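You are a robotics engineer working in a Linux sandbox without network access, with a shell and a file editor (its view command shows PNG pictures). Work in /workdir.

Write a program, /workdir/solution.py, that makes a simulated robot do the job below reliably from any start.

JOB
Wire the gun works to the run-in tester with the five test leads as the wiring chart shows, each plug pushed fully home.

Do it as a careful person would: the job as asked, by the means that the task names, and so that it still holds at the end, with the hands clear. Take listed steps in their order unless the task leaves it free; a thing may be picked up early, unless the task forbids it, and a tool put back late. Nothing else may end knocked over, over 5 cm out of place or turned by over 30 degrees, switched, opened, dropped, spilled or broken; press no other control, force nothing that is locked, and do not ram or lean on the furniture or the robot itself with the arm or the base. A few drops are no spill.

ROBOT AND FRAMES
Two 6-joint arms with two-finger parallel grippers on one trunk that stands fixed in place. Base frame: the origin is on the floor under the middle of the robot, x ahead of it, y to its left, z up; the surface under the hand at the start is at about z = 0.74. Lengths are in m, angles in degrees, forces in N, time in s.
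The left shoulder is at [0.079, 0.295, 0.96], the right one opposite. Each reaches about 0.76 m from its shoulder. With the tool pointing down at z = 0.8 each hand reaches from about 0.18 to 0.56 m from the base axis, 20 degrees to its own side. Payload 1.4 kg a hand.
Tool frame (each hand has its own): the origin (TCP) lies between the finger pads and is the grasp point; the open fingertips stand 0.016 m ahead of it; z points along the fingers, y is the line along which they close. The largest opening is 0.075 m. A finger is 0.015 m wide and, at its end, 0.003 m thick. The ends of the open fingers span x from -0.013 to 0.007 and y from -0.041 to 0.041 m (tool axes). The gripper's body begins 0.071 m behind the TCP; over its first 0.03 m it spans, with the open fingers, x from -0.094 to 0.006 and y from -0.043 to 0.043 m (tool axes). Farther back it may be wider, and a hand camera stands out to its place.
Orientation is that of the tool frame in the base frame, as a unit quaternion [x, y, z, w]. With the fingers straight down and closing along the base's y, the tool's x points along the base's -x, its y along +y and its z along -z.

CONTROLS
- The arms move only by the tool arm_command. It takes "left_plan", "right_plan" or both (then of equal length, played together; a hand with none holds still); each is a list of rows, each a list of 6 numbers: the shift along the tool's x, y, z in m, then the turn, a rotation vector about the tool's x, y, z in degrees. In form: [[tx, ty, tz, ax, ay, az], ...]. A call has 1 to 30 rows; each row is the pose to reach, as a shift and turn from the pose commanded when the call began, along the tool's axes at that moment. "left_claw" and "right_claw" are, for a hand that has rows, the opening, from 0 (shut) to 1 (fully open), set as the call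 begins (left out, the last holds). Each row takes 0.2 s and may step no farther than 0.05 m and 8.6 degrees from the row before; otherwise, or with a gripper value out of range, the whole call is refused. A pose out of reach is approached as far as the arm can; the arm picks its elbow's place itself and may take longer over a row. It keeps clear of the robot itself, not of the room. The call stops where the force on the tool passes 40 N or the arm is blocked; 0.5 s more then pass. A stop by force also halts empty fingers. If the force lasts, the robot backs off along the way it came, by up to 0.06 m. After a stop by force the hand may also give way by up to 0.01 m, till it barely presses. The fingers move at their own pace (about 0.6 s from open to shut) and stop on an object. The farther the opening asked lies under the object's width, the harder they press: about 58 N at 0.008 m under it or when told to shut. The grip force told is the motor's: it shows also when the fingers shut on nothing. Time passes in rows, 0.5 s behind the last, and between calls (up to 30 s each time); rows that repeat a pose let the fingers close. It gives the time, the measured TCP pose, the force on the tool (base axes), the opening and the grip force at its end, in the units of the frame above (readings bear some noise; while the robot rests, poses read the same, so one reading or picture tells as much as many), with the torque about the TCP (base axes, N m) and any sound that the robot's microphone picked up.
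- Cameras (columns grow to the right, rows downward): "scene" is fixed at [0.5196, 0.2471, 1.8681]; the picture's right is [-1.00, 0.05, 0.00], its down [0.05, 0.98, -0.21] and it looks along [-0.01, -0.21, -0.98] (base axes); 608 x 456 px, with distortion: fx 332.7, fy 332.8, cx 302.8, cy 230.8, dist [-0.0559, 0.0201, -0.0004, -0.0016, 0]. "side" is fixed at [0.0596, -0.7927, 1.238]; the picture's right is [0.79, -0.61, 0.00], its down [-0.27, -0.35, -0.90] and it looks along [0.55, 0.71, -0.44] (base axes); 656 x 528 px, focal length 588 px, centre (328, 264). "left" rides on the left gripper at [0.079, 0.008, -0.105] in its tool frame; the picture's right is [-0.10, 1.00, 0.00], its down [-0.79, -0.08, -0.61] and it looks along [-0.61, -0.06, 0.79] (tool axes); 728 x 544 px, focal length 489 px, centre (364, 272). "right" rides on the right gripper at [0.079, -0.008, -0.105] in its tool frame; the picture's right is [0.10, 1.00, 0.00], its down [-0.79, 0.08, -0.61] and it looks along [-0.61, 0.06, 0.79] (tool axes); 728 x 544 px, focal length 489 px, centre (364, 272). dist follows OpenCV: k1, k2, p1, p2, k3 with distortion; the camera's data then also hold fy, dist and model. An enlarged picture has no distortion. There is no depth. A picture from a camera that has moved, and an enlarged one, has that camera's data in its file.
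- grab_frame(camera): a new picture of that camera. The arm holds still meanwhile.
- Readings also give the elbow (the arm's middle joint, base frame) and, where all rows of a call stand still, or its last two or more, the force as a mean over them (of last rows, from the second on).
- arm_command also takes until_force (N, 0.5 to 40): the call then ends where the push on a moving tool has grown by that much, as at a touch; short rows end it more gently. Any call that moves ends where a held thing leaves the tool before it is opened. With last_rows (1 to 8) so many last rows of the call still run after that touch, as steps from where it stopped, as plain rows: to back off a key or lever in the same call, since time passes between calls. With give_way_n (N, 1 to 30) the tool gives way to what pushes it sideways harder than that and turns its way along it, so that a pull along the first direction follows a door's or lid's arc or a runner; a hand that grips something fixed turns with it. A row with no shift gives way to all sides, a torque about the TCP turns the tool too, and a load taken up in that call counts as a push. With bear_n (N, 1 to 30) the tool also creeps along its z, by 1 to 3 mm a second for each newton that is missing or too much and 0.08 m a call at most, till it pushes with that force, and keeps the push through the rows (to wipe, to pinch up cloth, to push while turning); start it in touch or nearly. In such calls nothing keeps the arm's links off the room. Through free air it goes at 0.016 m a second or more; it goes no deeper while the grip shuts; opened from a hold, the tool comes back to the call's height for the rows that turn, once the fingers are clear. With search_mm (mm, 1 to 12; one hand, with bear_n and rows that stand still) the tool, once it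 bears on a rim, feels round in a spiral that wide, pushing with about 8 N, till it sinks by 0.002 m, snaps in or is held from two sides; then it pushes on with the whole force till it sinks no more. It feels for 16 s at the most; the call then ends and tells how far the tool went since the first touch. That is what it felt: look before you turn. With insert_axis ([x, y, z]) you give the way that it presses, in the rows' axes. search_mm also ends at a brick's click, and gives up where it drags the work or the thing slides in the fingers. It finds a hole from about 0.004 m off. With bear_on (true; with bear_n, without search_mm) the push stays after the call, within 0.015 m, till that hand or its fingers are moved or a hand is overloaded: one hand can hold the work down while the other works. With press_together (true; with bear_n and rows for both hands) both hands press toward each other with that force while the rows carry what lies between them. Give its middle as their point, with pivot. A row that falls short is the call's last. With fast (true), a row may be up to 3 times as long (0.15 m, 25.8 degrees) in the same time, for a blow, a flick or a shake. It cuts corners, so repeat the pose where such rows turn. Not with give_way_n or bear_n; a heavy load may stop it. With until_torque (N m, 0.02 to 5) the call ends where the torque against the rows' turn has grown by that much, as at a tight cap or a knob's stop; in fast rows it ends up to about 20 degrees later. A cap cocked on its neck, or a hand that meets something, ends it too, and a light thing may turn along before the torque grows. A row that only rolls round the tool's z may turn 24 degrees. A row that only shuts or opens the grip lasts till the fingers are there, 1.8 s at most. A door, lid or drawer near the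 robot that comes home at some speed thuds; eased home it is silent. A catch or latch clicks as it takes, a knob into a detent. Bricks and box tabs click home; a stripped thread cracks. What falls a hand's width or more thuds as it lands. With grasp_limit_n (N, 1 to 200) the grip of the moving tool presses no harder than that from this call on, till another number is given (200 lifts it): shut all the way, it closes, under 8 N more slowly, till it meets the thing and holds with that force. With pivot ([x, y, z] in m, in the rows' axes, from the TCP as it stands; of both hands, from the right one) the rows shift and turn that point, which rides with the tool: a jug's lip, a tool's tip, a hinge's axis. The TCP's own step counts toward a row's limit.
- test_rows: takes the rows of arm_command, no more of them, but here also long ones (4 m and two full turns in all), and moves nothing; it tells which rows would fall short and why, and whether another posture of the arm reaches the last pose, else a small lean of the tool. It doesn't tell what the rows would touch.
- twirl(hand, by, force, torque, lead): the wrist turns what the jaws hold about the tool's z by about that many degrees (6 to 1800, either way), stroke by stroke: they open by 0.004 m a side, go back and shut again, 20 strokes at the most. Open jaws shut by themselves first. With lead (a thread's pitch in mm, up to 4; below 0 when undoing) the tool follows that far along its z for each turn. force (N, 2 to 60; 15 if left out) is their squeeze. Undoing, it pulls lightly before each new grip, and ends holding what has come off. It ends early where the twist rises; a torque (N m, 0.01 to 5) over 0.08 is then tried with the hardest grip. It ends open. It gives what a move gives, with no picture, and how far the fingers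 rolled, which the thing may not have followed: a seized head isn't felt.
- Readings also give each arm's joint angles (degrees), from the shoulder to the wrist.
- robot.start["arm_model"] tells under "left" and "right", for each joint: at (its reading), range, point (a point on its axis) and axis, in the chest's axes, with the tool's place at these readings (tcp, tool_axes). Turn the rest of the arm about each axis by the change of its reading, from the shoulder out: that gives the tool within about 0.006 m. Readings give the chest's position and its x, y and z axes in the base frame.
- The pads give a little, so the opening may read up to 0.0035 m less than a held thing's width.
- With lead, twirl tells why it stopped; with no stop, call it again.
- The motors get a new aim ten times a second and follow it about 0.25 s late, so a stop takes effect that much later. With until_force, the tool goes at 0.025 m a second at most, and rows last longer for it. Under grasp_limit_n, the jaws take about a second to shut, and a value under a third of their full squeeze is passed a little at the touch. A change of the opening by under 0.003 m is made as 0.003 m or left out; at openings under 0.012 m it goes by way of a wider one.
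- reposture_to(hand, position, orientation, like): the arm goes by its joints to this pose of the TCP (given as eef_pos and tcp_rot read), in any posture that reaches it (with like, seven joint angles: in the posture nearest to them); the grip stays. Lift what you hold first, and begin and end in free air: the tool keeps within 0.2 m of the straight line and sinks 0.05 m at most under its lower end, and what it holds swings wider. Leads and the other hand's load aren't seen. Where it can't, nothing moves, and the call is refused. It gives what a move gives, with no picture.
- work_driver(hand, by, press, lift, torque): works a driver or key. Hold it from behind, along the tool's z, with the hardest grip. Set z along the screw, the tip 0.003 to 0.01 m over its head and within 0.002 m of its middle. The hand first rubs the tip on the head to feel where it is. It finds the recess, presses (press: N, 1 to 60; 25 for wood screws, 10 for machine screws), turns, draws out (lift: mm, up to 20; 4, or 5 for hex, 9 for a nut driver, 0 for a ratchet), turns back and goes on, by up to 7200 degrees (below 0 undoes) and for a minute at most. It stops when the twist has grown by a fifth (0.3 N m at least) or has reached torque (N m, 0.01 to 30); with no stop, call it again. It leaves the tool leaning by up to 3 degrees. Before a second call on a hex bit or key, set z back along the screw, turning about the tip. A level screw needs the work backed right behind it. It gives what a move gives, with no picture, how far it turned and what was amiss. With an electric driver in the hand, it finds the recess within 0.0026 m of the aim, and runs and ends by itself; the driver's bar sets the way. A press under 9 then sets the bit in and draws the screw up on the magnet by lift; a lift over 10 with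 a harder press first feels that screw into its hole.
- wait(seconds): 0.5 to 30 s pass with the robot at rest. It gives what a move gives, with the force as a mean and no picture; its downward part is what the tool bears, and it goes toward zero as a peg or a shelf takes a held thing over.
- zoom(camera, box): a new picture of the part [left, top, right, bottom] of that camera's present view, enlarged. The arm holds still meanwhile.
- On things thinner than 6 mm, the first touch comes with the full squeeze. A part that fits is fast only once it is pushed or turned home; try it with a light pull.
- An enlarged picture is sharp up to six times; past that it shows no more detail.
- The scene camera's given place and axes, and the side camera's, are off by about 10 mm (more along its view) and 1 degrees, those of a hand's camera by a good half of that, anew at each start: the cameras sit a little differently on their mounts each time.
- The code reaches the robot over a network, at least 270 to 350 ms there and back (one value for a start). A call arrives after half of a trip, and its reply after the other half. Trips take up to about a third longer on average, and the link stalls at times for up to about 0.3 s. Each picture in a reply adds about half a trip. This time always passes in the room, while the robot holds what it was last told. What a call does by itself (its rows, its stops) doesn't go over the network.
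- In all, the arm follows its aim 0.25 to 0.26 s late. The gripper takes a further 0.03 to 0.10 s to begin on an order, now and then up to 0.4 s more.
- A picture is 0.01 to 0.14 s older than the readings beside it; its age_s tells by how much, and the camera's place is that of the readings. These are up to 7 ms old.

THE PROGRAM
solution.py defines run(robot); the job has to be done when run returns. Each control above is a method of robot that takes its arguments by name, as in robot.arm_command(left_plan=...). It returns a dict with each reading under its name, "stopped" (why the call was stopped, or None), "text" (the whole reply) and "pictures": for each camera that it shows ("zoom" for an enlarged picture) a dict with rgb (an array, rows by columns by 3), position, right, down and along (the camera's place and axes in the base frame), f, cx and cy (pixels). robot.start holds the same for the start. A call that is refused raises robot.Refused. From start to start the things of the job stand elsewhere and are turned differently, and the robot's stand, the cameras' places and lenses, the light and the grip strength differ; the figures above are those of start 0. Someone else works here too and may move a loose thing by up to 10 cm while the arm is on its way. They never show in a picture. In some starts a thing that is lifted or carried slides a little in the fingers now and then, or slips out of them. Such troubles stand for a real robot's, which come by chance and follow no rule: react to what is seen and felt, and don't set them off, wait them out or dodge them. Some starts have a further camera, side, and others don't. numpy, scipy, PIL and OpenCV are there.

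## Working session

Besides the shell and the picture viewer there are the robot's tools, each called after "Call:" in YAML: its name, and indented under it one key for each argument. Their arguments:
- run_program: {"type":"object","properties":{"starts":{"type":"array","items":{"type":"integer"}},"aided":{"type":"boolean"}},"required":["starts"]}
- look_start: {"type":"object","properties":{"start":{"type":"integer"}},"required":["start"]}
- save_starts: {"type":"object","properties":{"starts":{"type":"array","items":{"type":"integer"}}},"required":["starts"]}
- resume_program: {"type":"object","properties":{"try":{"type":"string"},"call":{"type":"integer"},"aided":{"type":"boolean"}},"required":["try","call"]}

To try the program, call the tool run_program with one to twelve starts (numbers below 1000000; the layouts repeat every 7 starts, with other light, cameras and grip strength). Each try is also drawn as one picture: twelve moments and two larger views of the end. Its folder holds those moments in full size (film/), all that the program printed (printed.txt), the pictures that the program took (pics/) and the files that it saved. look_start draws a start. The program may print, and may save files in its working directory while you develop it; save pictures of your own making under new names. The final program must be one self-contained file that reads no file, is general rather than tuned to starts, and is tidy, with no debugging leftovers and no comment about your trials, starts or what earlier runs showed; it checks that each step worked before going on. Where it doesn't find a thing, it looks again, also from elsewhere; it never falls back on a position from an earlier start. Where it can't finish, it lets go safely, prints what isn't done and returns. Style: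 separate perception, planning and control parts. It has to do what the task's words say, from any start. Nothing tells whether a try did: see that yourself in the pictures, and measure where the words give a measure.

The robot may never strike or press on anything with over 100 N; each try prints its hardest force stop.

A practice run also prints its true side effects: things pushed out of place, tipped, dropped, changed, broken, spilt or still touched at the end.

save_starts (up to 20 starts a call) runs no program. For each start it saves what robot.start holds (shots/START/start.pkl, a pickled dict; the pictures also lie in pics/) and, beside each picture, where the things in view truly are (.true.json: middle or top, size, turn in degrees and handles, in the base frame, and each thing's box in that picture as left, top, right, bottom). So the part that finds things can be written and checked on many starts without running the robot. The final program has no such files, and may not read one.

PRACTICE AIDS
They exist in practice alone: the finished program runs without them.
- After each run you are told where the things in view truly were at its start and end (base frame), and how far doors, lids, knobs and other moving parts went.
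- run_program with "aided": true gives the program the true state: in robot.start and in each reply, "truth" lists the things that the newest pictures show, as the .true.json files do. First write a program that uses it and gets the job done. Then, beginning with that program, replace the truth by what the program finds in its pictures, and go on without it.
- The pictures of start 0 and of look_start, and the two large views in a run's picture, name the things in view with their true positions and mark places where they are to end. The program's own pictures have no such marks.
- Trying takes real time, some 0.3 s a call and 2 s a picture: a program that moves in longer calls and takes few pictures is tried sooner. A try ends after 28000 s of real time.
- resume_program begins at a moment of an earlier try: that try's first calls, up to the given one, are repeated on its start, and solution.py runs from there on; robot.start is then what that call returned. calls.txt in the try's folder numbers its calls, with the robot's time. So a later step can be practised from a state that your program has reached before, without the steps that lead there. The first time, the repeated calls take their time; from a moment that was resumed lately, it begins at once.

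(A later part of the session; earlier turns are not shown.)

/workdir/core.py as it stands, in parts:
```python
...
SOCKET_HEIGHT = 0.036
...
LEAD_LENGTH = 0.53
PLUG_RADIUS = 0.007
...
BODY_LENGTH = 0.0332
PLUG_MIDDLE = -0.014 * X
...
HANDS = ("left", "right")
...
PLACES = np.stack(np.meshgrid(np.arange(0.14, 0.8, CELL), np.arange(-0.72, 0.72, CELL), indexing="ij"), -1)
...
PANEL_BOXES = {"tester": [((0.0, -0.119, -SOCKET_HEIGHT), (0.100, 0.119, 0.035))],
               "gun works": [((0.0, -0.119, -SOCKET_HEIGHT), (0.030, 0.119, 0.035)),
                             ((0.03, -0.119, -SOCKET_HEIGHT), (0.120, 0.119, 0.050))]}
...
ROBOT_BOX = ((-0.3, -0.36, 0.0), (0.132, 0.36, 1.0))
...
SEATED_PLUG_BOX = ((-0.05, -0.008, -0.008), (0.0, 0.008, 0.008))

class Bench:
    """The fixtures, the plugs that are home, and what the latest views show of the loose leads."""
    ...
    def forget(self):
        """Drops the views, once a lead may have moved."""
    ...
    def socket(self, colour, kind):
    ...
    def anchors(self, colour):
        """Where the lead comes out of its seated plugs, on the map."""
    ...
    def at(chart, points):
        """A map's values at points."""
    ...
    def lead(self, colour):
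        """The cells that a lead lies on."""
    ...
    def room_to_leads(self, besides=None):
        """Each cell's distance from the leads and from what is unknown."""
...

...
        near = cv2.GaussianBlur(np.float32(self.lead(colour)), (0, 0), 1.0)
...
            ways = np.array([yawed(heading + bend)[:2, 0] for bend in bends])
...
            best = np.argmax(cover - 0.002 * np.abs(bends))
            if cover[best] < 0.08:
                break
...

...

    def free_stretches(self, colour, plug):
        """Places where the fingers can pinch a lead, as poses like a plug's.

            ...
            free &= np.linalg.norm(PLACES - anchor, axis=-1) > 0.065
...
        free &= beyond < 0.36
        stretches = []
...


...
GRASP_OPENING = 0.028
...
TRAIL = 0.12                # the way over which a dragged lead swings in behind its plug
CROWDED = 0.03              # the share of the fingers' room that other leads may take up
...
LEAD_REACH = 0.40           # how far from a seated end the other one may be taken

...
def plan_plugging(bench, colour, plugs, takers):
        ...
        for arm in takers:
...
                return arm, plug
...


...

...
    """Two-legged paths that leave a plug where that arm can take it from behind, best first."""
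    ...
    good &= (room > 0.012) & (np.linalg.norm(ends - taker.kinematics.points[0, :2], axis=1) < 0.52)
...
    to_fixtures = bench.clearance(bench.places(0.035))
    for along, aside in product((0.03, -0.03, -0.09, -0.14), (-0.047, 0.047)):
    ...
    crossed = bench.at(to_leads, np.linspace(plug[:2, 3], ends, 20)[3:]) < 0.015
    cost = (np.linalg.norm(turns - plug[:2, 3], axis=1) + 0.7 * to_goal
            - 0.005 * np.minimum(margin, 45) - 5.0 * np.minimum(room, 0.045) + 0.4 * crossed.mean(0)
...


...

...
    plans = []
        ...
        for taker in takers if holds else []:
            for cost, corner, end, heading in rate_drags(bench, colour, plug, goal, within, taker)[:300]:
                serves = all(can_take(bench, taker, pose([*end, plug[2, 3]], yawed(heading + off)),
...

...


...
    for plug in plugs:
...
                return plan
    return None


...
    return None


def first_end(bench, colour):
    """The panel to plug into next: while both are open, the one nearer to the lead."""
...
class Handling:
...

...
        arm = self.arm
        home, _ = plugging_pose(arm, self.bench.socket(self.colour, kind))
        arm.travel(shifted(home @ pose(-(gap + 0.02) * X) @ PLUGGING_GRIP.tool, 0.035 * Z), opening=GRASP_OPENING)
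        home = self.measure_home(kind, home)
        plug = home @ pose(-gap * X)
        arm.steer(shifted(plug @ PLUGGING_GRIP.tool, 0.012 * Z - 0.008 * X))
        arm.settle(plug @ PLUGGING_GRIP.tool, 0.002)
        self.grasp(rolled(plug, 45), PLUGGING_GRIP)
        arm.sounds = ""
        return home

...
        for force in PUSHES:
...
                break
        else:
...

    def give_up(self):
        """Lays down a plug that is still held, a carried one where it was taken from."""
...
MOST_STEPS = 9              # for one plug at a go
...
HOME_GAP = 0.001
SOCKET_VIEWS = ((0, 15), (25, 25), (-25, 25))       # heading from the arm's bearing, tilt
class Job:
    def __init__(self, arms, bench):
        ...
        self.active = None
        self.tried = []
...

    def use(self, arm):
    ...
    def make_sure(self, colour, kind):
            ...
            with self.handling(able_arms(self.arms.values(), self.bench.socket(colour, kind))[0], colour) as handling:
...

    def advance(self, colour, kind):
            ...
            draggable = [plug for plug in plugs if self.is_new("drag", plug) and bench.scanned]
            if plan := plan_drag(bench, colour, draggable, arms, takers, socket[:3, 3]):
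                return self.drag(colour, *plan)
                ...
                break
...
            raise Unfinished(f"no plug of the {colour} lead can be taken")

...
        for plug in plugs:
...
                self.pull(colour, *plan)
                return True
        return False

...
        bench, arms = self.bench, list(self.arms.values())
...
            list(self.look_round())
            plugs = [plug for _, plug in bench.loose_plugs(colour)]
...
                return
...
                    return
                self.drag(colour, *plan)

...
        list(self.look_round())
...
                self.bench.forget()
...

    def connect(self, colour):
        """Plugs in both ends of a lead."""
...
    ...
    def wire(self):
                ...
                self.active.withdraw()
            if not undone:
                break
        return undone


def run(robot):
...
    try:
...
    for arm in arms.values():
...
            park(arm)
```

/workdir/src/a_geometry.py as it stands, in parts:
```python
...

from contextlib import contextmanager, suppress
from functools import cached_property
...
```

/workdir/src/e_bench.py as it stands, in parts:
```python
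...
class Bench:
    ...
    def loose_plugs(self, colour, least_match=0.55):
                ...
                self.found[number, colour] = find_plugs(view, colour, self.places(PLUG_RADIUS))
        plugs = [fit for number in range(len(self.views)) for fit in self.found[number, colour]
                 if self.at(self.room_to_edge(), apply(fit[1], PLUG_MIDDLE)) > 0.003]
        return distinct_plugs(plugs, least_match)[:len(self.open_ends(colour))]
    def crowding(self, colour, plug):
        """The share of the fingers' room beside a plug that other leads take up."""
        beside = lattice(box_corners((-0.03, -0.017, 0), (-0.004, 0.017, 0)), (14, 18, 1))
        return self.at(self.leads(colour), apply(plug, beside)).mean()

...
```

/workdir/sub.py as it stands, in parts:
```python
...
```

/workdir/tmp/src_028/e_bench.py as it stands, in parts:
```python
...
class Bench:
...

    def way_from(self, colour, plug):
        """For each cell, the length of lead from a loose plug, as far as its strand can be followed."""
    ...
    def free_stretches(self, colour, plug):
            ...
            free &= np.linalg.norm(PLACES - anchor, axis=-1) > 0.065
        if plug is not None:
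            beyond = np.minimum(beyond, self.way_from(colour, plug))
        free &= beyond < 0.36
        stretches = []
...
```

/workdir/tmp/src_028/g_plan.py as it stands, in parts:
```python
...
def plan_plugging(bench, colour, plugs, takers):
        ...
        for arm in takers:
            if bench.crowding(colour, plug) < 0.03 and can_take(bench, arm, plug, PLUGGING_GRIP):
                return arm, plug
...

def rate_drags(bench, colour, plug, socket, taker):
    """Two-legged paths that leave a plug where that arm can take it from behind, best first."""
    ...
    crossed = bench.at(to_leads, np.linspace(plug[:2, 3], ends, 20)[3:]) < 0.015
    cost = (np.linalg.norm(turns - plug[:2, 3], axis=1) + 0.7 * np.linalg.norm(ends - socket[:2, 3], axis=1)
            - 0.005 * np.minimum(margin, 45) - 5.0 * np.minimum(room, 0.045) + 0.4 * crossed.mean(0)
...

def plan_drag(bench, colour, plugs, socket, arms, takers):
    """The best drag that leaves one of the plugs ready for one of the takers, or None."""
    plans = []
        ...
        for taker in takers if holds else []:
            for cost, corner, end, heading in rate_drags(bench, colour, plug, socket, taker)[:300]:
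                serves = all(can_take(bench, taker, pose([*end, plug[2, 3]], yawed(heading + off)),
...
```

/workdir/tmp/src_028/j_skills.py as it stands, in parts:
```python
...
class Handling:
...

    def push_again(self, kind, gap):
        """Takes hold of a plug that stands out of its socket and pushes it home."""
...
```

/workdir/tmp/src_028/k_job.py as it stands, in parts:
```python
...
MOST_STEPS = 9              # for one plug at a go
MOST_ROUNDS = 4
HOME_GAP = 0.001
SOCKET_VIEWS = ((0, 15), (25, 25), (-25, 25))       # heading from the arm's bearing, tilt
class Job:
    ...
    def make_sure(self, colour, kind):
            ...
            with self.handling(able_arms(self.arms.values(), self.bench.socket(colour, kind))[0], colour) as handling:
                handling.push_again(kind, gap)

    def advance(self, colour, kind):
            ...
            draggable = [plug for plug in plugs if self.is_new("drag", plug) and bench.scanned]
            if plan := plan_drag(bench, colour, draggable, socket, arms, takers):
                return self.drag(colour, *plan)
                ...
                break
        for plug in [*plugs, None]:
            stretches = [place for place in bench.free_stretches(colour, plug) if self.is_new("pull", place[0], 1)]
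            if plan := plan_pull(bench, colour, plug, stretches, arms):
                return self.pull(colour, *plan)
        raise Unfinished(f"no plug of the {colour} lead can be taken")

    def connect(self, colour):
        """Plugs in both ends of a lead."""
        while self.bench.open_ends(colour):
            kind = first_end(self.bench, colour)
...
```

```bash
cd /workdir && export OMP_NUM_THREADS=1 && cp -r src tmp/src_028 && python3 - <<'E'
from sub import *
# strand following as its own step
cut('src/e_bench.py','    def way_from','    def free_stretches','''    def strand(self, colour, plug):
        """Points along the lead from a loose plug's tail on, as far as it can be followed."""
        near = cv2.GaussianBlur(np.float32(self.lead(colour)), (0, 0), 1.0)
        heading, bends = yaw_of(-plug[:, 0]), np.arange(-30, 31, 5)
        points = list(apply(plug, np.outer(np.arange(-0.04 + STRAND_STEP, -0.041, -STRAND_STEP), X))[:, :2])
        while len(points) * STRAND_STEP < LEAD_LENGTH / 2:
            ways = np.array([yawed(heading + bend)[:2, 0] for bend in bends])
            cover = self.at(near, points[-1] + np.arange(0.002, 0.024, 0.002)[:, None, None] * ways).mean(0)
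            best = np.argmax(cover - 0.002 * np.abs(bends))
            if cover[best] < 0.08:
                break
            points.append(points[-1] + STRAND_STEP * ways[best])
            heading += bends[best]
        return np.array(points)

    def runs_onto_fixture(self, colour, plug):
        """Whether the lead, followed from a plug, passes out of sight at one of the fixtures."""
        points = self.strand(colour, plug)
        beyond = np.r_[points[-1] + 0.03 * unit(points[-1] - points[-2]), self.height + SOCKET_HEIGHT]
        return len(points) * STRAND_STEP < 0.15 and any(
            box_distance(beyond, panel, *box) < 0.022 for kind, panel in self.panels.items() for box in PANEL_BOXES[kind])

''')
sub('src/e_bench.py','''        if plug is not None:
            beyond = np.minimum(beyond, self.way_from(colour, plug))
''','''        for number, point in enumerate([] if plug is None else self.strand(colour, plug)):
            close = np.linalg.norm(PLACES - point, axis=-1) < 0.006
            beyond[close] = np.minimum(beyond[close], 0.035 + number * STRAND_STEP)
''')
sub('src/e_bench.py','''SEATED_PLUG_BOX =''','''STRAND_STEP = 0.005
SEATED_PLUG_BOX =''')
# planning
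sub('src/g_plan.py','''            if bench.crowding(colour, plug) < 0.03 and can_take(bench, arm, plug, PLUGGING_GRIP):''',
'''            if bench.crowding(colour, plug) < CROWDED and all(
                    can_take(bench, arm, plug @ pose(rotation=yawed(off)), PLUGGING_GRIP, 0.006) for off in (-4, 4)):''')
sub('src/g_plan.py','LEAD_REACH = 0.40 ','CROWDED = 0.03              # the share of the fingers\' room that other leads may take up\nLEAD_REACH = 0.40 ')
sub('src/g_plan.py','def rate_drags(bench, colour, plug, socket, taker):','def rate_drags(bench, colour, plug, goal, within, taker):')
sub('src/g_plan.py','''    to_fixtures = bench''','''    to_goal = np.linalg.norm(ends - goal[:2], axis=1)
    good &= to_goal < within
    to_fixtures = bench''')
sub('src/g_plan.py','0.7 * np.linalg.norm(ends - socket[:2, 3], axis=1)','0.7 * to_goal')
sub('src/g_plan.py','''def plan_drag(bench, colour, plugs, socket, arms, takers):
    """The best drag that leaves one of the plugs ready for one of the takers, or None."""''','''def plan_drag(bench, colour, plugs, arms, takers, goal, within=np.inf):
    """The best drag that leaves one of the plugs near a goal and ready for one of the takers, or None."""''')
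sub('src/g_plan.py','rate_drags(bench, colour, plug, socket, taker)[:300]','rate_drags(bench, colour, plug, goal, within, taker)[:300]')
sub('src/g_plan.py','''def first_end''','''def stuck_plugs(bench, colour, plugs, arms):
    """The plugs that lie too close to a fixture or to other leads to be taken."""
    return [plug for plug in plugs if bench.crowding(colour, plug) > CROWDED or not possible_holds(bench, arms, plug)]


def plan_drawing_out(bench, colour, plugs, arms):
    """A drag to the outer corner of the bench, which draws a lead away from the fixtures; or None."""
    plugs = sorted(plugs, key=lambda plug: -abs(plug[1, 3]))
    for plug in plugs:
        corner = OUTER_CORNER * [1, np.sign(plugs[0][1, 3])]
        if np.linalg.norm(plug[:2, 3] - corner) > 0.16:
            if plan := plan_drag(bench, colour, [plug], arms, arms, corner, 0.1):
                return plan
    return None


def plan_unplugging(bench, colour, socket, arms):
    """An arm to pull a plug out, and a place to lay it on the side where the rest of its lead is; or None."""
    rest = PLACES[bench.lead(colour)]
    side = np.sign(np.sum(rest[:, 1] - socket[1, 3])) or 1.0
    to_leads = bench.room_to_leads()
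    for y, x, arm in product(np.arange(OUTER_CORNER[1], 0, -0.04), (0.30, 0.35, 0.40), able_arms(arms, socket)):
        place = pose([x, side * y, bench.height + PLUG_RADIUS], yawed(side * 70))
        if bench.at(to_leads, apply(place, PLUG_MIDDLE)) > 0.025 and can_take(bench, arm, place, PLUGGING_GRIP):
            return arm, place
    return None


def first_end''')
sub('src/g_plan.py','LEAD_REACH = 0.40 ','OUTER_CORNER = np.array([0.30, 0.53])\nLEAD_REACH = 0.40 ')
# skills
cut('src/j_skills.py','    def push_again','    def give_up','''    def take_in_socket(self, kind, gap):
        """Takes hold of a plug that sits in its socket with this gap; gives its pose when home."""
        arm = self.arm
        home, _ = plugging_pose(arm, self.bench.socket(self.colour, kind))
        arm.travel(shifted(home @ pose(-(gap + 0.02) * X) @ PLUGGING_GRIP.tool, 0.035 * Z), opening=GRASP_OPENING)
        home = self.measure_home(kind, home)
        plug = home @ pose(-gap * X)
        arm.steer(shifted(plug @ PLUGGING_GRIP.tool, 0.012 * Z - 0.008 * X))
        arm.settle(plug @ PLUGGING_GRIP.tool, 0.002)
        self.grasp(rolled(plug, 45), PLUGGING_GRIP)
        arm.sounds = ""
        return home

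    def unplug(self, kind, place):
        """Pulls a plug out of its socket and lays it down at a place."""
        home = self.take_in_socket(kind, 0.0)
        for force in PUSHES:
            self.press(home, -force, -0.006)
            if self.tip_error(home)[:3] @ home[:3, 0] < 0.004:
                break
        else:
            raise Setback(f"the {self.colour} plug would not come out of the {kind}")
        self.bench.seated.discard((self.colour, kind))
        self.origin, self.carried = place, True
        self.give_up()

''')
# job
sub('src/k_job.py','handling.push_again(kind, gap)','handling.press_home(handling.take_in_socket(kind, gap))')
sub('src/k_job.py','plan_drag(bench, colour, draggable, socket, arms, takers)','plan_drag(bench, colour, draggable, arms, takers, socket[:3, 3])')
sub('src/k_job.py','''        for plug in [*plugs, None]:
            stretches = [place for place in bench.free_stretches(colour, plug) if self.is_new("pull", place[0], 1)]
            if plan := plan_pull(bench, colour, plug, stretches, arms):
                return self.pull(colour, *plan)
        raise Unfinished(f"no plug of the {colour} lead can be taken")

    def connect(self, colour):
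        """Plugs in both ends of a lead."""
''','''        if not self.pull_on(colour, [*plugs, None]):
            raise Unfinished(f"no plug of the {colour} lead can be taken")

    def pull_on(self, colour, plugs):
        """Draws the first of these plugs that allows it into the open by its lead; tells whether one did."""
        for plug in plugs:
            stretches = [place for place in self.bench.free_stretches(colour, plug) if self.is_new("pull", place[0], 1)]
            if plan := plan_pull(self.bench, colour, plug, stretches, self.arms.values()):
                self.pull(colour, *plan)
                return True
        return False

    def disentangle(self, colour):
        """Frees a loose lead that lies over a fixture or has a plug that cannot be taken."""
        bench, arms = self.bench, list(self.arms.values())
        for _ in range(MOST_FREEINGS):
            list(self.look_round())
            plugs = [plug for _, plug in bench.loose_plugs(colour)]
            stuck = stuck_plugs(bench, colour, plugs, arms)
            draped = any(bench.runs_onto_fixture(colour, plug) for plug in plugs)
            if len(plugs) == 2 and not stuck and not draped:
                return
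            if draped or not self.pull_on(colour, stuck):
                free = [plug for plug in plugs if not any(plug is other for other in stuck)]
                plan = plan_drawing_out(bench, colour, free, arms)
                if plan is None:
                    return
                self.drag(colour, *plan)

    def unplug(self, colour):
        """Takes out the one seated plug of a lead whose other end could not be brought in."""
        kind = next(kind for kind in self.bench.panels if (colour, kind) in self.bench.seated)
        list(self.look_round())
        if plan := plan_unplugging(self.bench, colour, self.bench.socket(colour, kind), self.arms.values()):
            with self.handling(plan[0], colour) as handling:
                self.bench.forget()
                handling.unplug(kind, plan[1])

    def connect(self, colour):
        """Plugs in both ends of a lead."""
        self.goes[colour] += 1
        if self.goes[colour] % 3 == 0 and self.bench.anchors(colour):
            self.unplug(colour)
        if not self.bench.anchors(colour):
            self.disentangle(colour)
''')
sub('src/k_job.py','''        self.tried = []
''','''        self.tried = []
        self.goes = dict.fromkeys(bench.wiring, 0)
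''')
sub('src/k_job.py','MOST_ROUNDS = 4\n','MOST_FREEINGS = 3\nMOST_ROUNDS = 6\n')
sub('src/k_job.py','''            if not undone:
                break
        return undone''','''            if not undone:
                break
        return undone


def run(robot):
    arms = {hand: Arm(robot, hand) for hand in HANDS}
    try:
        panels, labels = survey(arms)
        job = Job(arms, Bench(panels, read_chart(arms, panels, labels)))
        for colour, kind in job.wire():
            print(f"Not done: the {colour} lead is not plugged fully home in the {kind}.")
    except (Setback, Unfinished, robot.Refused) as reason:
        print(f"Not done: the wiring was broken off, as {reason}.")
    for arm in arms.values():
        with suppress(Setback, robot.Refused):
            arm.withdraw()
            park(arm)''')
sub('src/a_geometry.py','import contextmanager','import contextmanager, suppress')
E
./build.sh; cat > tmp/fr.py <<'E'
import sys;sys.path[:0]=['/workdir','/workdir/tmp']
from pl2 import *
import core;core.note=lambda *w:None
ims=[]
for run,call,c in [('020_start1',77,'blue'),('020_start5',77,'blue'),('020_start6',243,'red'),('020_start6',243,'brown'),('020_start2',627,'green'),('020_start0',338,'green')]:
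    arms,b=state_bench(run,call)
    plugs=[p for _,p in b.loose_plugs(c)];stuck=stuck_plugs(b,c,plugs,arms);dr=[b.runs_onto_fixture(c,p) for p in plugs]
    t=time.time();plan=None
    if not any(dr):
        for p in stuck:
            plan=plan or plan_pull(b,c,p,b.free_stretches(c,p),arms)
    k='pull' if plan else 'drag'
    plan=plan or plan_drawing_out(b,c,[p for p in plugs if not any(p is o for o in stuck)],arms)
    print(run,c,len(plugs),len(stuck),dr,k,plan and (plan[0].hand,plan[2].tilt,plan[2].reverse),round(time.time()-t,1))
    draw_bench(b,'tmp/b.png',True,[[plan[1][:3,3]]+[P[:3,3] for P in plan[3]]] if plan else ())
    ims.append(cv2.resize(cv2.imread('tmp/b.png')[40:,30:-30],None,fx=.55,fy=.55,interpolation=cv2.INTER_AREA))
cv2.imwrite('tmp/a.png',np.vstack([np.hstack(ims[i:i+3]) for i in (0,3)]))
E
python3 tmp/fr.py
```

```text
020_start1 blue 2 0 [False, True] drag ('left', 22, True) 0.4
020_start5 blue 2 0 [True, False] drag ('left', 22, True) 0.3
020_start6 red 2 0 [True, False] drag ('right', 3, True) 0.4
020_start6 brown 2 1 [False, False] pull ('right', 3, True) 2.4
020_start2 green 2 1 [False, False] pull ('left', 3, True) 0.8
020_start0 green 2 0 [False, False] drag ('left', 3, True) 0.5
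```

View /workdir/tmp/a.png

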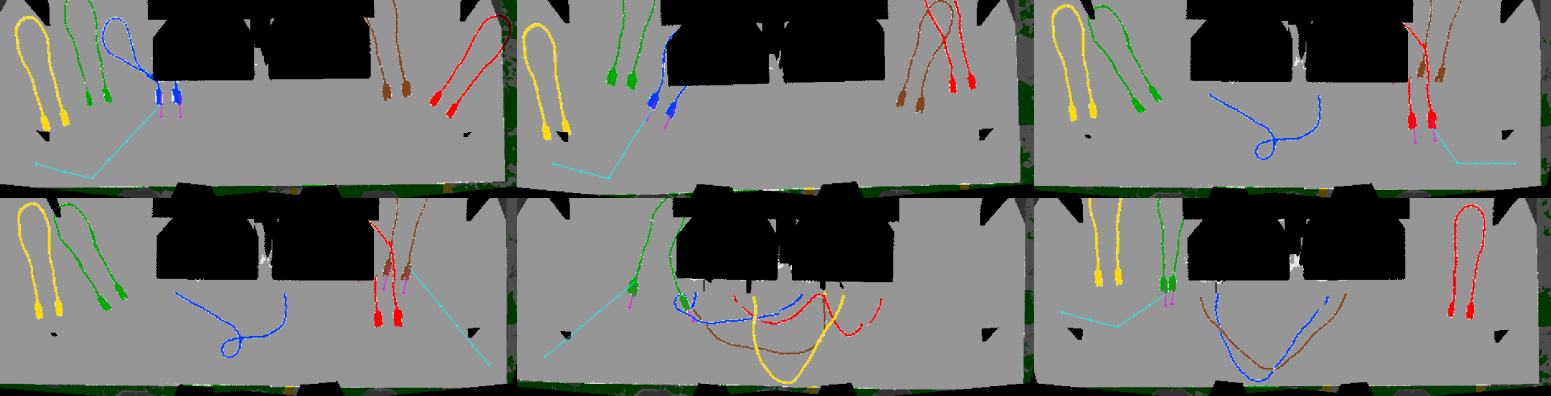

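```bash
cd /workdir && export OMP_NUM_THREADS=1 && python3 - <<'E'
from sub import *
sub('src/e_bench.py','''        for number, point in enumerate([] if plug is None else self.strand(colour, plug)):
            close = np.linalg.norm(PLACES - point, axis=-1) < 0.006
            beyond[close] = np.minimum(beyond[close], 0.035 + number * STRAND_STEP)
''','''        for _, other in self.loose_plugs(colour):
            free &= np.linalg.norm(PLACES - apply(other, PLUG_MIDDLE)[:2], axis=-1) > 0.035
            for number, point in enumerate([] if plug is None else self.strand(colour, other)):
                length = 0.035 + number * STRAND_STEP
                beyond[np.linalg.norm(PLACES - point, axis=-1) < 0.006] = length if other is plug else LEAD_LENGTH - length
''')
sub('src/e_bench.py','''        """The share of the fingers' room beside a plug that other leads take up."""
        beside = lattice(box_corners((-0.03, -0.017, 0), (-0.004, 0.017, 0)), (14, 18, 1))
        return self.at(self.leads(colour), apply(plug, beside)).mean()''','''        """The share of the fingers' room beside a plug that other leads and its twin take up."""
        beside = apply(plug, lattice(box_corners((-0.03, -0.017, 0), (-0.004, 0.017, 0)), (14, 18, 1)))
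        taken = self.at(self.leads(colour), beside)
        for _, twin in self.loose_plugs(colour):
            if twin is not plug:
                taken |= box_distance(beside, twin, (-BODY_LENGTH, 0, -0.01), (0, 0, 0.01)) < PLUG_RADIUS
        return taken.mean()''')
sub('src/e_bench.py','''        plugs = [fit for number in range(len(self.views)) for fit in self.found[number, colour]
                 if self.at(self.room_to_edge(), apply(fit[1], PLUG_MIDDLE)) > 0.003]''','''        to_edge = self.room_to_edge()
        plugs = [fit for number in range(len(self.views)) for fit in self.found[number, colour]
                 if self.at(to_edge, apply(fit[1], PLUG_MIDDLE)) > 0.003]''')
E
./build.sh; python3 tmp/fr.py; cat > solution.py <<'E'
import sys;sys.path.insert(0,"/workdir")
from dev import *
def run(robot): main(robot,None,1400)
E
```

```text
020_start1 blue 2 0 [False, True] drag ('left', 22, True) 0.4
020_start5 blue 2 0 [True, False] drag ('left', 22, True) 0.3
020_start6 red 2 0 [True, False] drag ('right', 3, True) 0.4
020_start6 brown 2 1 [False, False] drag ('right', 3, True) 4.1
020_start2 green 2 1 [False, False] drag ('left', 3, True) 1.9
020_start0 green 2 2 [False, False] pull ('left', 3, True) 5.1
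```

Call:
run_program:
  starts: [0,1,2,3,4,5,6]

```text
start 0: the program ran to its end; ended at 2439 s after 1401 calls; force stops 1, the hardest at 224 N; side effects: none; picture: runs/029_start0/film.png
truly, at the start (base frame, m): brown test lead middle [0.541, -0.326, 0.743]; brown plug middle [0.388, -0.349, 0.747], turned 36.0 degrees; brown plug middle [0.388, -0.301, 0.747], turned 40.0 degrees; blue test lead middle [0.532, 0.314, 0.749]; blue plug middle [0.389, 0.269, 0.747], turned 49.0 degrees; blue plug middle [0.378, 0.316, 0.747], turned 11.0 degrees; green test lead middle [0.62, 0.291, 0.743]; green plug middle [0.465, 0.284, 0.747], turned 59.0 degrees; green plug middle [0.471, 0.332, 0.747], turned 52.0 degrees; red test lead middle [0.546, -0.43, 0.743]; red plug middle [0.392, -0.436, 0.747], turned -27.0 degrees; red plug middle [0.397, -0.388, 0.747], turned -69.0 degrees; yellow test lead middle [0.63, 0.448, 0.743]; yellow plug middle [0.48, 0.416, 0.747], turned 3.0 degrees; yellow plug middle [0.477, 0.464, 0.747], turned -59.0 degrees; wiring chart middle [0.692, 0.004, 0.907], turned -89.0 degrees
truly, at the end (base frame, m): brown test lead middle [0.341, 0.051, 0.752]; brown plug middle [0.467, 0.213, 0.776], turned 89.0 degrees; brown plug middle [0.467, -0.111, 0.776], turned 24.0 degrees; blue test lead middle [0.379, 0.256, 0.751]; blue plug middle [0.467, 0.169, 0.776], turned 94.0 degrees; blue plug middle [0.402, 0.295, 0.754], turned -61.0 degrees; green test lead middle [0.361, -0.033, 0.77]; green plug middle [0.467, -0.199, 0.776], turned -93.0 degrees; green plug middle [0.467, 0.125, 0.776], turned -72.0 degrees; red test lead middle [0.367, -0.098, 0.76]; red plug middle [0.467, 0.081, 0.776], turned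 -72.0 degrees; red plug middle [0.466, -0.243, 0.776], turned -77.0 degrees; yellow test lead middle [0.33, -0.052, 0.768]; yellow plug middle [0.467, -0.155, 0.776], turned 90.0 degrees; yellow plug middle [0.466, 0.037, 0.776], turned -84.0 degrees; wiring chart middle [0.692, 0.004, 0.907], turned -89.0 degrees
Trying again, as the blue plug has moved out of reach.
Trying again, as the left hand was stopped on its way.
Beginning anew, as the left hand is held back.
Trying again, as the left hand was stopped on its way.
Beginning anew, as the left hand is held back.
Trying again, as the blue lead is no longer where it was.
Trying again, as the blue plug is no longer where it was.
Trying again, as the blue plug is no longer where it was.
Trying again, as the blue plug cannot be made out.
Beginning anew, as the left hand is held back.
Trying again, as the blue plug is no longer where it was.
Trying again, as the blue plug is no longer where it was.
Trying again, as the left hand is held back.
Trying again, as the blue plug is no longer where it was.
Trying again, as the blue plug is no longer where it was.
Trying again, as the blue plug is no longer where it was.
Trying again, as the blue plug is no longer where it was.
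Trying again, as the left hand is held back.
Left for later, as the blue lead would not go into the gun works.
Trying again, as the left hand is held back.
Trying again, as the left hand is held back.
Trying again, as the yellow plug has moved out of reach.
Trying again, as the left hand was stopped on its way.
Trying again, as the left hand was stopped on its way.
Trying again, as the blue plug has moved out of reach.
Trying again, as the blue plug has moved out of reach.
Trying again, as the blue plug has moved out of reach.
Trying again, as the blue plug is no longer where it was.

start 1: the program ran to its end; ended at 2021 s after 1147 calls; force stops 0; side effects: none; picture: runs/029_start1/film.png
truly, at the start (base frame, m): brown test lead middle [0.588, -0.315, 0.743]; brown plug middle [0.441, -0.362, 0.747], turned 45.0 degrees; brown plug middle [0.433, -0.315, 0.747], turned 49.0 degrees; blue test lead middle [0.534, 0.293, 0.743]; blue plug middle [0.43, 0.186, 0.747], turned -42.0 degrees; blue plug middle [0.429, 0.234, 0.747], turned -5.0 degrees; green test lead middle [0.581, 0.413, 0.743]; green plug middle [0.438, 0.356, 0.747], turned 50.0 degrees; green plug middle [0.427, 0.403, 0.747], turned 54.0 degrees; red test lead middle [0.526, -0.542, 0.743]; red plug middle [0.389, -0.473, 0.747], turned 33.0 degrees; red plug middle [0.417, -0.434, 0.747], turned -72.0 degrees; yellow test lead middle [0.522, 0.527, 0.743]; yellow plug middle [0.381, 0.464, 0.747], turned 15.0 degrees; yellow plug middle [0.368, 0.51, 0.747], turned -47.0 degrees
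truly, at the end (base frame, m): brown test lead middle [0.349, 0.036, 0.755]; brown plug middle [0.467, 0.213, 0.776], turned 89.0 degrees; brown plug middle [0.467, -0.111, 0.776], turned -4.0 degrees; blue test lead middle [0.353, 0.008, 0.755]; blue plug middle [0.467, 0.169, 0.776], turned -97.0 degrees; blue plug middle [0.466, -0.067, 0.776], turned -6.0 degrees; green test lead middle [0.384, -0.034, 0.769]; green plug middle [0.466, 0.125, 0.776], turned -58.0 degrees; green plug middle [0.467, -0.199, 0.776], turned -92.0 degrees; red test lead middle [0.362, -0.084, 0.756]; red plug middle [0.467, -0.243, 0.776], turned -77.0 degrees; red plug middle [0.467, 0.081, 0.776], turned -75.0 degrees; yellow test lead middle [0.338, -0.034, 0.766]; yellow plug middle [0.467, 0.037, 0.776], turned -71.0 degrees; yellow plug middle [0.467, -0.155, 0.776], turned -90.0 degrees
Trying again, as the left hand was stopped on its way.
Trying again, as the left hand is held back.
Beginning anew, as the left hand is held back.
Trying again, as the blue lead is no longer where it was.
Trying again, as the left hand was stopped on its way.
Trying again, as the blue plug has moved out of reach.
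Trying again, as the blue plug has moved out of reach.
Trying again, as the blue plug has moved out of reach.
Trying again, as the blue plug has moved out of reach.
Trying again, as the left hand is held back.
Trying again, as the green plug is no longer where it was.
Trying again, as the left hand is held back.
Trying again, as the green plug is not properly between the fingers.
Trying again, as the green lead is no longer where it was.
Trying again, as the left hand is held back.

start 2: the program ran to its end; ended at 1466 s after 809 calls; force stops 0; side effects: none; picture: runs/029_start2/film.png
truly, at the start (base frame, m): brown test lead middle [0.493, -0.415, 0.744]; brown plug middle [0.361, -0.371, 0.747], turned -52.0 degrees; brown plug middle [0.384, -0.329, 0.747], turned -39.0 degrees; blue test lead middle [0.566, 0.3, 0.743]; blue plug middle [0.406, 0.311, 0.747], turned 83.0 degrees; blue plug middle [0.43, 0.356, 0.747], turned -10.0 degrees; green test lead middle [0.678, 0.343, 0.743]; green plug middle [0.529, 0.302, 0.747], turned 20.0 degrees; green plug middle [0.524, 0.36, 0.747], turned 68.0 degrees; red test lead middle [0.688, -0.357, 0.743]; red plug middle [0.572, -0.459, 0.747], turned 65.0 degrees; red plug middle [0.546, -0.419, 0.747], turned -137.0 degrees; yellow test lead middle [0.536, 0.412, 0.743]; yellow plug middle [0.381, 0.44, 0.747], turned -57.0 degrees; yellow plug middle [0.408, 0.48, 0.747], turned -9.0 degrees
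truly, at the end (base frame, m): brown test lead middle [0.344, 0.036, 0.75]; brown plug middle [0.467, 0.213, 0.776], turned 90.0 degrees; brown plug middle [0.467, -0.111, 0.776], turned 63.0 degrees; blue test lead middle [0.397, 0.115, 0.761]; blue plug middle [0.467, 0.169, 0.776], turned -88.0 degrees; blue plug middle [0.467, -0.067, 0.776], turned 21.0 degrees; green test lead middle [0.389, -0.045, 0.762]; green plug middle [0.467, -0.199, 0.776], turned -93.0 degrees; green plug middle [0.467, 0.125, 0.776], turned 51.0 degrees; red test lead middle [0.38, -0.119, 0.758]; red plug middle [0.467, 0.081, 0.776], turned -72.0 degrees; red plug middle [0.467, -0.243, 0.776], turned -52.0 degrees; yellow test lead middle [0.337, -0.026, 0.754]; yellow plug middle [0.467, -0.155, 0.776], turned 90.0 degrees; yellow plug middle [0.467, 0.037, 0.776], turned -137.0 degrees
Trying again, as the left hand was stopped on its way.

start 3: the program ran to its end; ended at 1400 s after 759 calls; force stops 0; side effects: none; picture: runs/029_start3/film.png
truly, at the start (base frame, m): brown test lead middle [0.571, -0.321, 0.743]; brown plug middle [0.42, -0.353, 0.747], turned 39.0 degrees; brown plug middle [0.418, -0.305, 0.747], turned 43.0 degrees; blue test lead middle [0.571, 0.308, 0.743]; blue plug middle [0.418, 0.323, 0.747], turned 7.0 degrees; blue plug middle [0.43, 0.37, 0.747], turned 64.0 degrees; green test lead middle [0.68, 0.399, 0.744]; green plug middle [0.527, 0.371, 0.747], turned 114.0 degrees; green plug middle [0.528, 0.419, 0.747], turned 18.0 degrees; red test lead middle [0.656, -0.408, 0.743]; red plug middle [0.532, -0.5, 0.747], turned 7.0 degrees; red plug middle [0.51, -0.457, 0.747], turned -35.0 degrees; yellow test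 lead middle [0.616, 0.459, 0.743]; yellow plug middle [0.465, 0.484, 0.747], turned -25.0 degrees; yellow plug middle [0.478, 0.53, 0.747], turned -109.0 degrees
truly, at the end (base frame, m): brown test lead middle [0.34, 0.048, 0.752]; brown plug middle [0.467, 0.213, 0.776], turned 89.0 degrees; brown plug middle [0.467, -0.111, 0.776], turned 32.0 degrees; blue test lead middle [0.326, 0.047, 0.752]; blue plug middle [0.467, 0.169, 0.776], turned -79.0 degrees; blue plug middle [0.467, -0.067, 0.776], turned -58.0 degrees; green test lead middle [0.339, -0.037, 0.754]; green plug middle [0.467, 0.125, 0.776], turned -73.0 degrees; green plug middle [0.467, -0.199, 0.776], turned -89.0 degrees; red test lead middle [0.383, -0.081, 0.766]; red plug middle [0.467, 0.081, 0.776], turned 37.0 degrees; red plug middle [0.466, -0.243, 0.776], turned -60.0 degrees; yellow test lead middle [0.336, -0.062, 0.761]; yellow plug middle [0.466, -0.155, 0.776], turned 99.0 degrees; yellow plug middle [0.467, 0.037, 0.776], turned -69.0 degrees

start 4: the program ran to its end; ended at 1476 s after 800 calls; force stops 0; side effects: none; picture: runs/029_start4/film.png
truly, at the start (base frame, m): brown test lead middle [0.572, -0.324, 0.743]; brown plug middle [0.429, -0.337, 0.747], turned -23.0 degrees; brown plug middle [0.418, -0.29, 0.747], turned 113.0 degrees; blue test lead middle [0.535, 0.282, 0.744]; blue plug middle [0.379, 0.269, 0.747], turned -128.0 degrees; blue plug middle [0.401, 0.312, 0.747], turned -3.0 degrees; green test lead middle [0.557, 0.35, 0.743]; green plug middle [0.407, 0.385, 0.747], turned 26.0 degrees; green plug middle [0.425, 0.43, 0.747], turned 19.0 degrees; red test lead middle [0.587, -0.445, 0.743]; red plug middle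 [0.442, -0.499, 0.747], turned -9.0 degrees; red plug middle [0.433, -0.452, 0.747], turned -51.0 degrees; yellow test lead middle [0.622, 0.45, 0.743]; yellow plug middle [0.485, 0.521, 0.747], turned -36.0 degrees; yellow plug middle [0.513, 0.56, 0.747], turned -99.0 degrees
truly, at the end (base frame, m): brown test lead middle [0.371, 0.053, 0.76]; brown plug middle [0.467, 0.213, 0.776], turned 90.0 degrees; brown plug middle [0.467, -0.111, 0.776], turned -49.0 degrees; blue test lead middle [0.367, 0.033, 0.763]; blue plug middle [0.467, 0.169, 0.776], turned -95.0 degrees; blue plug middle [0.466, -0.067, 0.776], turned 82.0 degrees; green test lead middle [0.372, -0.031, 0.759]; green plug middle [0.467, 0.125, 0.776], turned -65.0 degrees; green plug middle [0.467, -0.199, 0.776], turned -91.0 degrees; red test lead middle [0.37, -0.081, 0.765]; red plug middle [0.467, -0.243, 0.776], turned 35.0 degrees; red plug middle [0.467, 0.081, 0.776], turned -70.0 degrees; yellow test lead middle [0.341, -0.029, 0.769]; yellow plug middle [0.467, 0.037, 0.776], turned -110.0 degrees; yellow plug middle [0.467, -0.155, 0.776], turned -95.0 degrees
Trying again, as the right hand was stopped on its way.
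Trying again, as the right hand was stopped on its way.
Trying again, as the left hand was stopped on its way.
Trying again, as the left hand was stopped on its way.

start 5: the program ran to its end; ended at 2245 s after 1252 calls; force stops 0; side effects: none; picture: runs/029_start5/film.png
truly, at the start (base frame, m): brown test lead middle [0.557, -0.385, 0.743]; brown plug middle [0.406, -0.357, 0.747], turned 65.0 degrees; brown plug middle [0.421, -0.313, 0.747], turned 83.0 degrees; blue test lead middle [0.538, 0.199, 0.773]; blue plug middle [0.413, 0.241, 0.747], turned 74.0 degrees; blue plug middle [0.435, 0.284, 0.747], turned -42.0 degrees; green test lead middle [0.638, 0.323, 0.743]; green plug middle [0.484, 0.333, 0.747], turned 24.0 degrees; green plug middle [0.495, 0.38, 0.747], turned 28.0 degrees; red test lead middle [0.604, -0.435, 0.743]; red plug middle [0.459, -0.489, 0.747], turned 170.0 degrees; red plug middle [0.451, -0.443, 0.747], turned -6.0 degrees; yellow test lead middle [0.522, 0.546, 0.743]; yellow plug middle [0.377, 0.493, 0.747], turned 11.0 degrees; yellow plug middle [0.368, 0.54, 0.747], turned -51.0 degrees
truly, at the end (base frame, m): brown test lead middle [0.417, 0.062, 0.762]; brown plug middle [0.467, -0.111, 0.776], turned -79.0 degrees; brown plug middle [0.466, 0.213, 0.777], turned -129.0 degrees; blue test lead middle [0.451, 0.115, 0.755]; blue plug middle [0.467, -0.067, 0.776], turned -91.0 degrees; blue plug middle [0.467, 0.169, 0.776], turned 86.0 degrees; green test lead middle [0.367, -0.039, 0.754]; green plug middle [0.467, -0.199, 0.776], turned -89.0 degrees; green plug middle [0.467, 0.125, 0.776], turned -79.0 degrees; red test lead middle [0.357, -0.08, 0.756]; red plug middle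 [0.467, -0.243, 0.776], turned -70.0 degrees; red plug middle [0.467, 0.081, 0.776], turned -78.0 degrees; yellow test lead middle [0.361, -0.017, 0.766]; yellow plug middle [0.467, 0.037, 0.776], turned -81.0 degrees; yellow plug middle [0.467, -0.155, 0.776], turned -88.0 degrees
Trying again, as the right hand is held back.
Trying again, as the left hand is held back.
Trying again, as the left hand is held back.

start 6: the program ran to its end; ended at 1576 s after 900 calls; force stops 0; side effects: none; picture: runs/029_start6/film.png
truly, at the start (base frame, m): brown test lead middle [0.644, -0.363, 0.743]; brown plug middle [0.49, -0.355, 0.747], turned 46.0 degrees; brown plug middle [0.5, -0.308, 0.747], turned 166.0 degrees; blue test lead middle [0.517, 0.29, 0.743]; blue plug middle [0.419, 0.177, 0.747], turned -52.0 degrees; blue plug middle [0.42, 0.225, 0.747], turned -1.0 degrees; green test lead middle [0.553, 0.428, 0.743]; green plug middle [0.435, 0.329, 0.747], turned 36.0 degrees; green plug middle [0.409, 0.37, 0.747], turned -156.0 degrees; red test lead middle [0.513, -0.281, 0.773]; red plug middle [0.381, -0.337, 0.747], turned 53.0 degrees; red plug middle [0.375, -0.29, 0.747], turned 70.0 degrees; yellow test lead middle [0.544, 0.536, 0.743]; yellow plug middle [0.398, 0.483, 0.747], turned -152.0 degrees; yellow plug middle [0.39, 0.531, 0.747], turned -32.0 degrees; wiring chart middle [0.678, 0.004, 0.907], turned -95.0 degrees
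truly, at the end (base frame, m): brown test lead middle [0.346, 0.035, 0.762]; brown plug middle [0.467, -0.111, 0.776], turned -84.0 degrees; brown plug middle [0.467, 0.213, 0.776], turned 89.0 degrees; blue test lead middle [0.361, 0.038, 0.753]; blue plug middle [0.467, -0.067, 0.776], turned -149.0 degrees; blue plug middle [0.467, 0.169, 0.776], turned -45.0 degrees; green test lead middle [0.361, -0.034, 0.765]; green plug middle [0.467, -0.199, 0.776], turned -90.0 degrees; green plug middle [0.467, 0.125, 0.776], turned -72.0 degrees; red test lead middle [0.342, -0.094, 0.756]; red plug middle [0.467, 0.081, 0.776], turned -50.0 degrees; red plug middle [0.467, -0.243, 0.776], turned 89.0 degrees; yellow test lead middle [0.333, -0.048, 0.759]; yellow plug middle [0.467, -0.155, 0.776], turned -94.0 degrees; yellow plug middle [0.467, 0.037, 0.776], turned -64.0 degrees
Trying again, as the left hand is held back.
Beginning anew, as the left hand is held back.
```

```bash
cd /workdir; cp -r src tmp/src_029; grep -h "WIRING\|names" runs/029_start*/log.txt | cut -c1-90 | head -30; ./st.sh 029_start0 | cut -c1-200; grep -n "passed its limit" runs/029_start0/log.txt | cut -c1-330; cat cl.sh
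```

```text
    > names gun works [0.   0.87 0.9  0.96 0.96]
    > names tester [0.   0.89 0.96 0.98 0.  ]
    > names gun works [0.   0.87 0.9  0.96 0.96]
    > names tester [0.   0.89 0.96 0.98 0.97]
WIRING OK
    > names gun works [0.95 0.96 0.97 0.97 0.97]
    > names tester [0.   0.92 0.97 0.98 0.98]
WIRING OK
    > names gun works [0.   0.96 0.92 0.94 0.96]
    > names tester [0.   0.47 0.79 0.91 0.95]
    > names gun works [0.   0.96 0.93 0.94 0.97]
    > names tester [0.   0.47 0.83 0.91 0.96]
    > names gun works [0.96 0.96 0.93 0.94 0.97]
    > names tester [0.85 0.49 0.83 0.91 0.96]
WIRING OK
    > names gun works [0.   0.   0.91 0.96 0.98]
    > names gun works [0.   0.   0.91 0.96 0.98]
    > names gun works [0.95 0.94 0.91 0.97 0.98]
    > names tester [0.97 0.94 0.97 0.98 0.98]
WIRING OK
    > names gun works [0.   0.91 0.95 0.97 0.98]
    > names tester [0.   0.95 0.98 0.98 0.99]
WIRING OK
    > names gun works [0.   0.94 0.93 0.94 0.96]
    > names tester [0.   0.08 0.96 0.97 0.98]
    > names gun works [0.   0.94 0.93 0.94 0.96]
    > names tester [0.   0.08 0.96 0.97 0.98]
    > names gun works [0.93 0.94 0.93 0.95 0.96]
    > names tester [ 0.92 -0.01  0.96  0.97  0.98]
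WIRING OK
== 029_start0

82 drag blue L [.36 .26] -166 r12 -> [.39 .06]
97 IN blue L [.39 .08] -97 tester P8 e4.9 P15 P18 P21 P25 g-7.7? g-10.? g-9.8?
147 drag blue L [.30 .32] -164 r3 -> [.39 0.1]
175 drag blue L [.39 .10] -102 r3 -> [.39 -.04]
190 IN blue L [.41 .05] -83 tester < blue plug has moved out of reach.>
204 IN blue L [.41 .05] -82 tester P8 e11.7 P15! g0.3
264 pull blue L [.37 .26] 108 r3 -> [0.3 .34] < L stopped.> <Beginning anew, as the L hand is held back.>
299 pull blue L [.38 .24] 113 r3 -> [.32 .34] < L stopped.> <Beginning anew, as the L hand is held back.> P-15!
368 pull blue L [.41 .20] 118 r33 -> [.32 .26] < blue lead gone.>
394 pull blue L [.41 .22] 101 r22 -> [.32 .28]
428 IN blue L [.39 .52] 60 tester < blue plug gone.>
443 IN blue L [.39 .52] 60 tester < blue plug gone.>
457 drag blue L [.29 .20] -119 r3 -> [.39 0.1]
472 IN blue L [.38 .10] -101 tester < blue plug unseen.> <Beginning anew, as the L hand is held back.>
516 drag brown R [.36 -.29] 180 r12 -> [.41 -.04]
530 IN brown R [.41 -.07] 85 gun P8! g1.
567 drag brown R [.33 -.34] 157 r3 -> [.37 -.04]
581 IN brown R [.37 -.04] 89 tester P8 e10.2 P15! g0.7
636 IN blue L [.36 .10] -95 tester P8 e11.3 P15! g1.1
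680 IN blue L [.37 .46] 69 gun < blue plug gone.>
694 IN blue L [.37 .46] 70 gun < blue plug gone.>
708 drag blue L [.37 .46] 69 f3 -> [.49 .36] < L hand is held back.>
728 IN blue L [.36 .45] 72 gun < blue plug gone.>
742 IN blue L [.36 .45] 72 gun < blue plug gone.>
756 drag blue L [.36 .45] 72 f3 -> [.51 .36]
772 IN blue L [.48 .36] 0 gun < blue plug gone.>
786 IN blue L [.48 .36] 4 gun < blue plug gone.>
800 drag blue L [.48 .36] 4 f12 -> [.35 .02] < L hand is held back.> <LATER the blue lead would not go into the gun.>
830 drag red R [.37 -.38] 172 r3 -> [.39 -.16]
854 drag red R [.37 -.16] 122 f3 -> [.27 -.06]
868 IN red R [.26 -.05] 101 gun P8! g-0.5
901 IN red R [.33 -.49] -117 tester P8 e12. P15! g0.2
948 drag yellow L [.45 .41] -177 r3 -> [.33 .06] < L hand is held back.>
972 IN yellow L [.41 .56] 108 tester P8 e8. P15 P18! g-0.8
1014 IN yellow L [.30 .04] -83 gun < L hand is held back.>
1049 IN yellow R [.39 .10] -16 gun < yellow plug has moved out of reach.>
1064 IN yellow R [.39 .10] -21 gun P8 e10.5 P15! g0.8
1116 pull green L [.56 .29] -148 r12 -> [.26 .56] < L stopped.>
1149 pull green L [.60 .32] -167 r22 -> [.48 .56] < L stopped.>
1180 pull green L [.62 .32] -166 r33 -> [.26 .56]
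1202 IN green L [.28 .32] -60 tester P8 e10.7 P15! g0.6
1242 IN green L [.35 .25] 12 gun P8 e11.4 P15! g0.6 g0.3 g0.3 g0.4 g-0.4 g-0.7 g0. g0. g0.1 g-0.5
1307 IN blue R [.27 .17] 109 gun < blue plug has moved out of reach.>
1333 IN blue R [.28 .17] 102 gun < blue plug has moved out of reach.>
1359 drag blue L [.28 .17] 102 r3 -> [.41 0.3]
1373 IN blue L [.40 .30] 47 gun < blue plug has moved out of reach.>
1387 IN blue L [.39 .30] 54 gun < blue plug gone.>
1401 drag blue L [.39 .30] 54 f3 -> [.55 .36]
KeyboardInterrupt
435:  c341 t=594.0 l n=23 [0.3806 0.1837 0.7638] [-3.7 21.9  9. ] e=[-61.9  14.2 -25.3  11.   12.   -2.4] F=[-0.8  0.7  0.6] gap=0.0131 g=58.1  || stopped in row 7 (left hand): the force on the tool passed its limit at 224 N (the readings are from after the stop); the commanded pose is now the measured one || heard: pop
#!/bin/bash
# cl.sh run from to : log lines by call number
awk -v a=$2 -v b=$3 '{if(match($1,/^c[0-9]+$/))c=substr($1,2)+0} c>=a&&c<=b' runs/$1/log.txt | grep -v ' picture ' | sed -E 's/ +/ /g;s/\[ /[/g;s/ \]/]/g;s/ g=[0-9.]+//;s/ t=[0-9.]+//;s/\(right hand\)|\(left hand\)//;s/; the commanded pose is now the measured one//;s/0\.([0-9]{3})[0-9]/.\1/g;s/(left|right) hand out of reach, approached as far as the arm can/REACH/' | cut -c1-${W:-200}
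```

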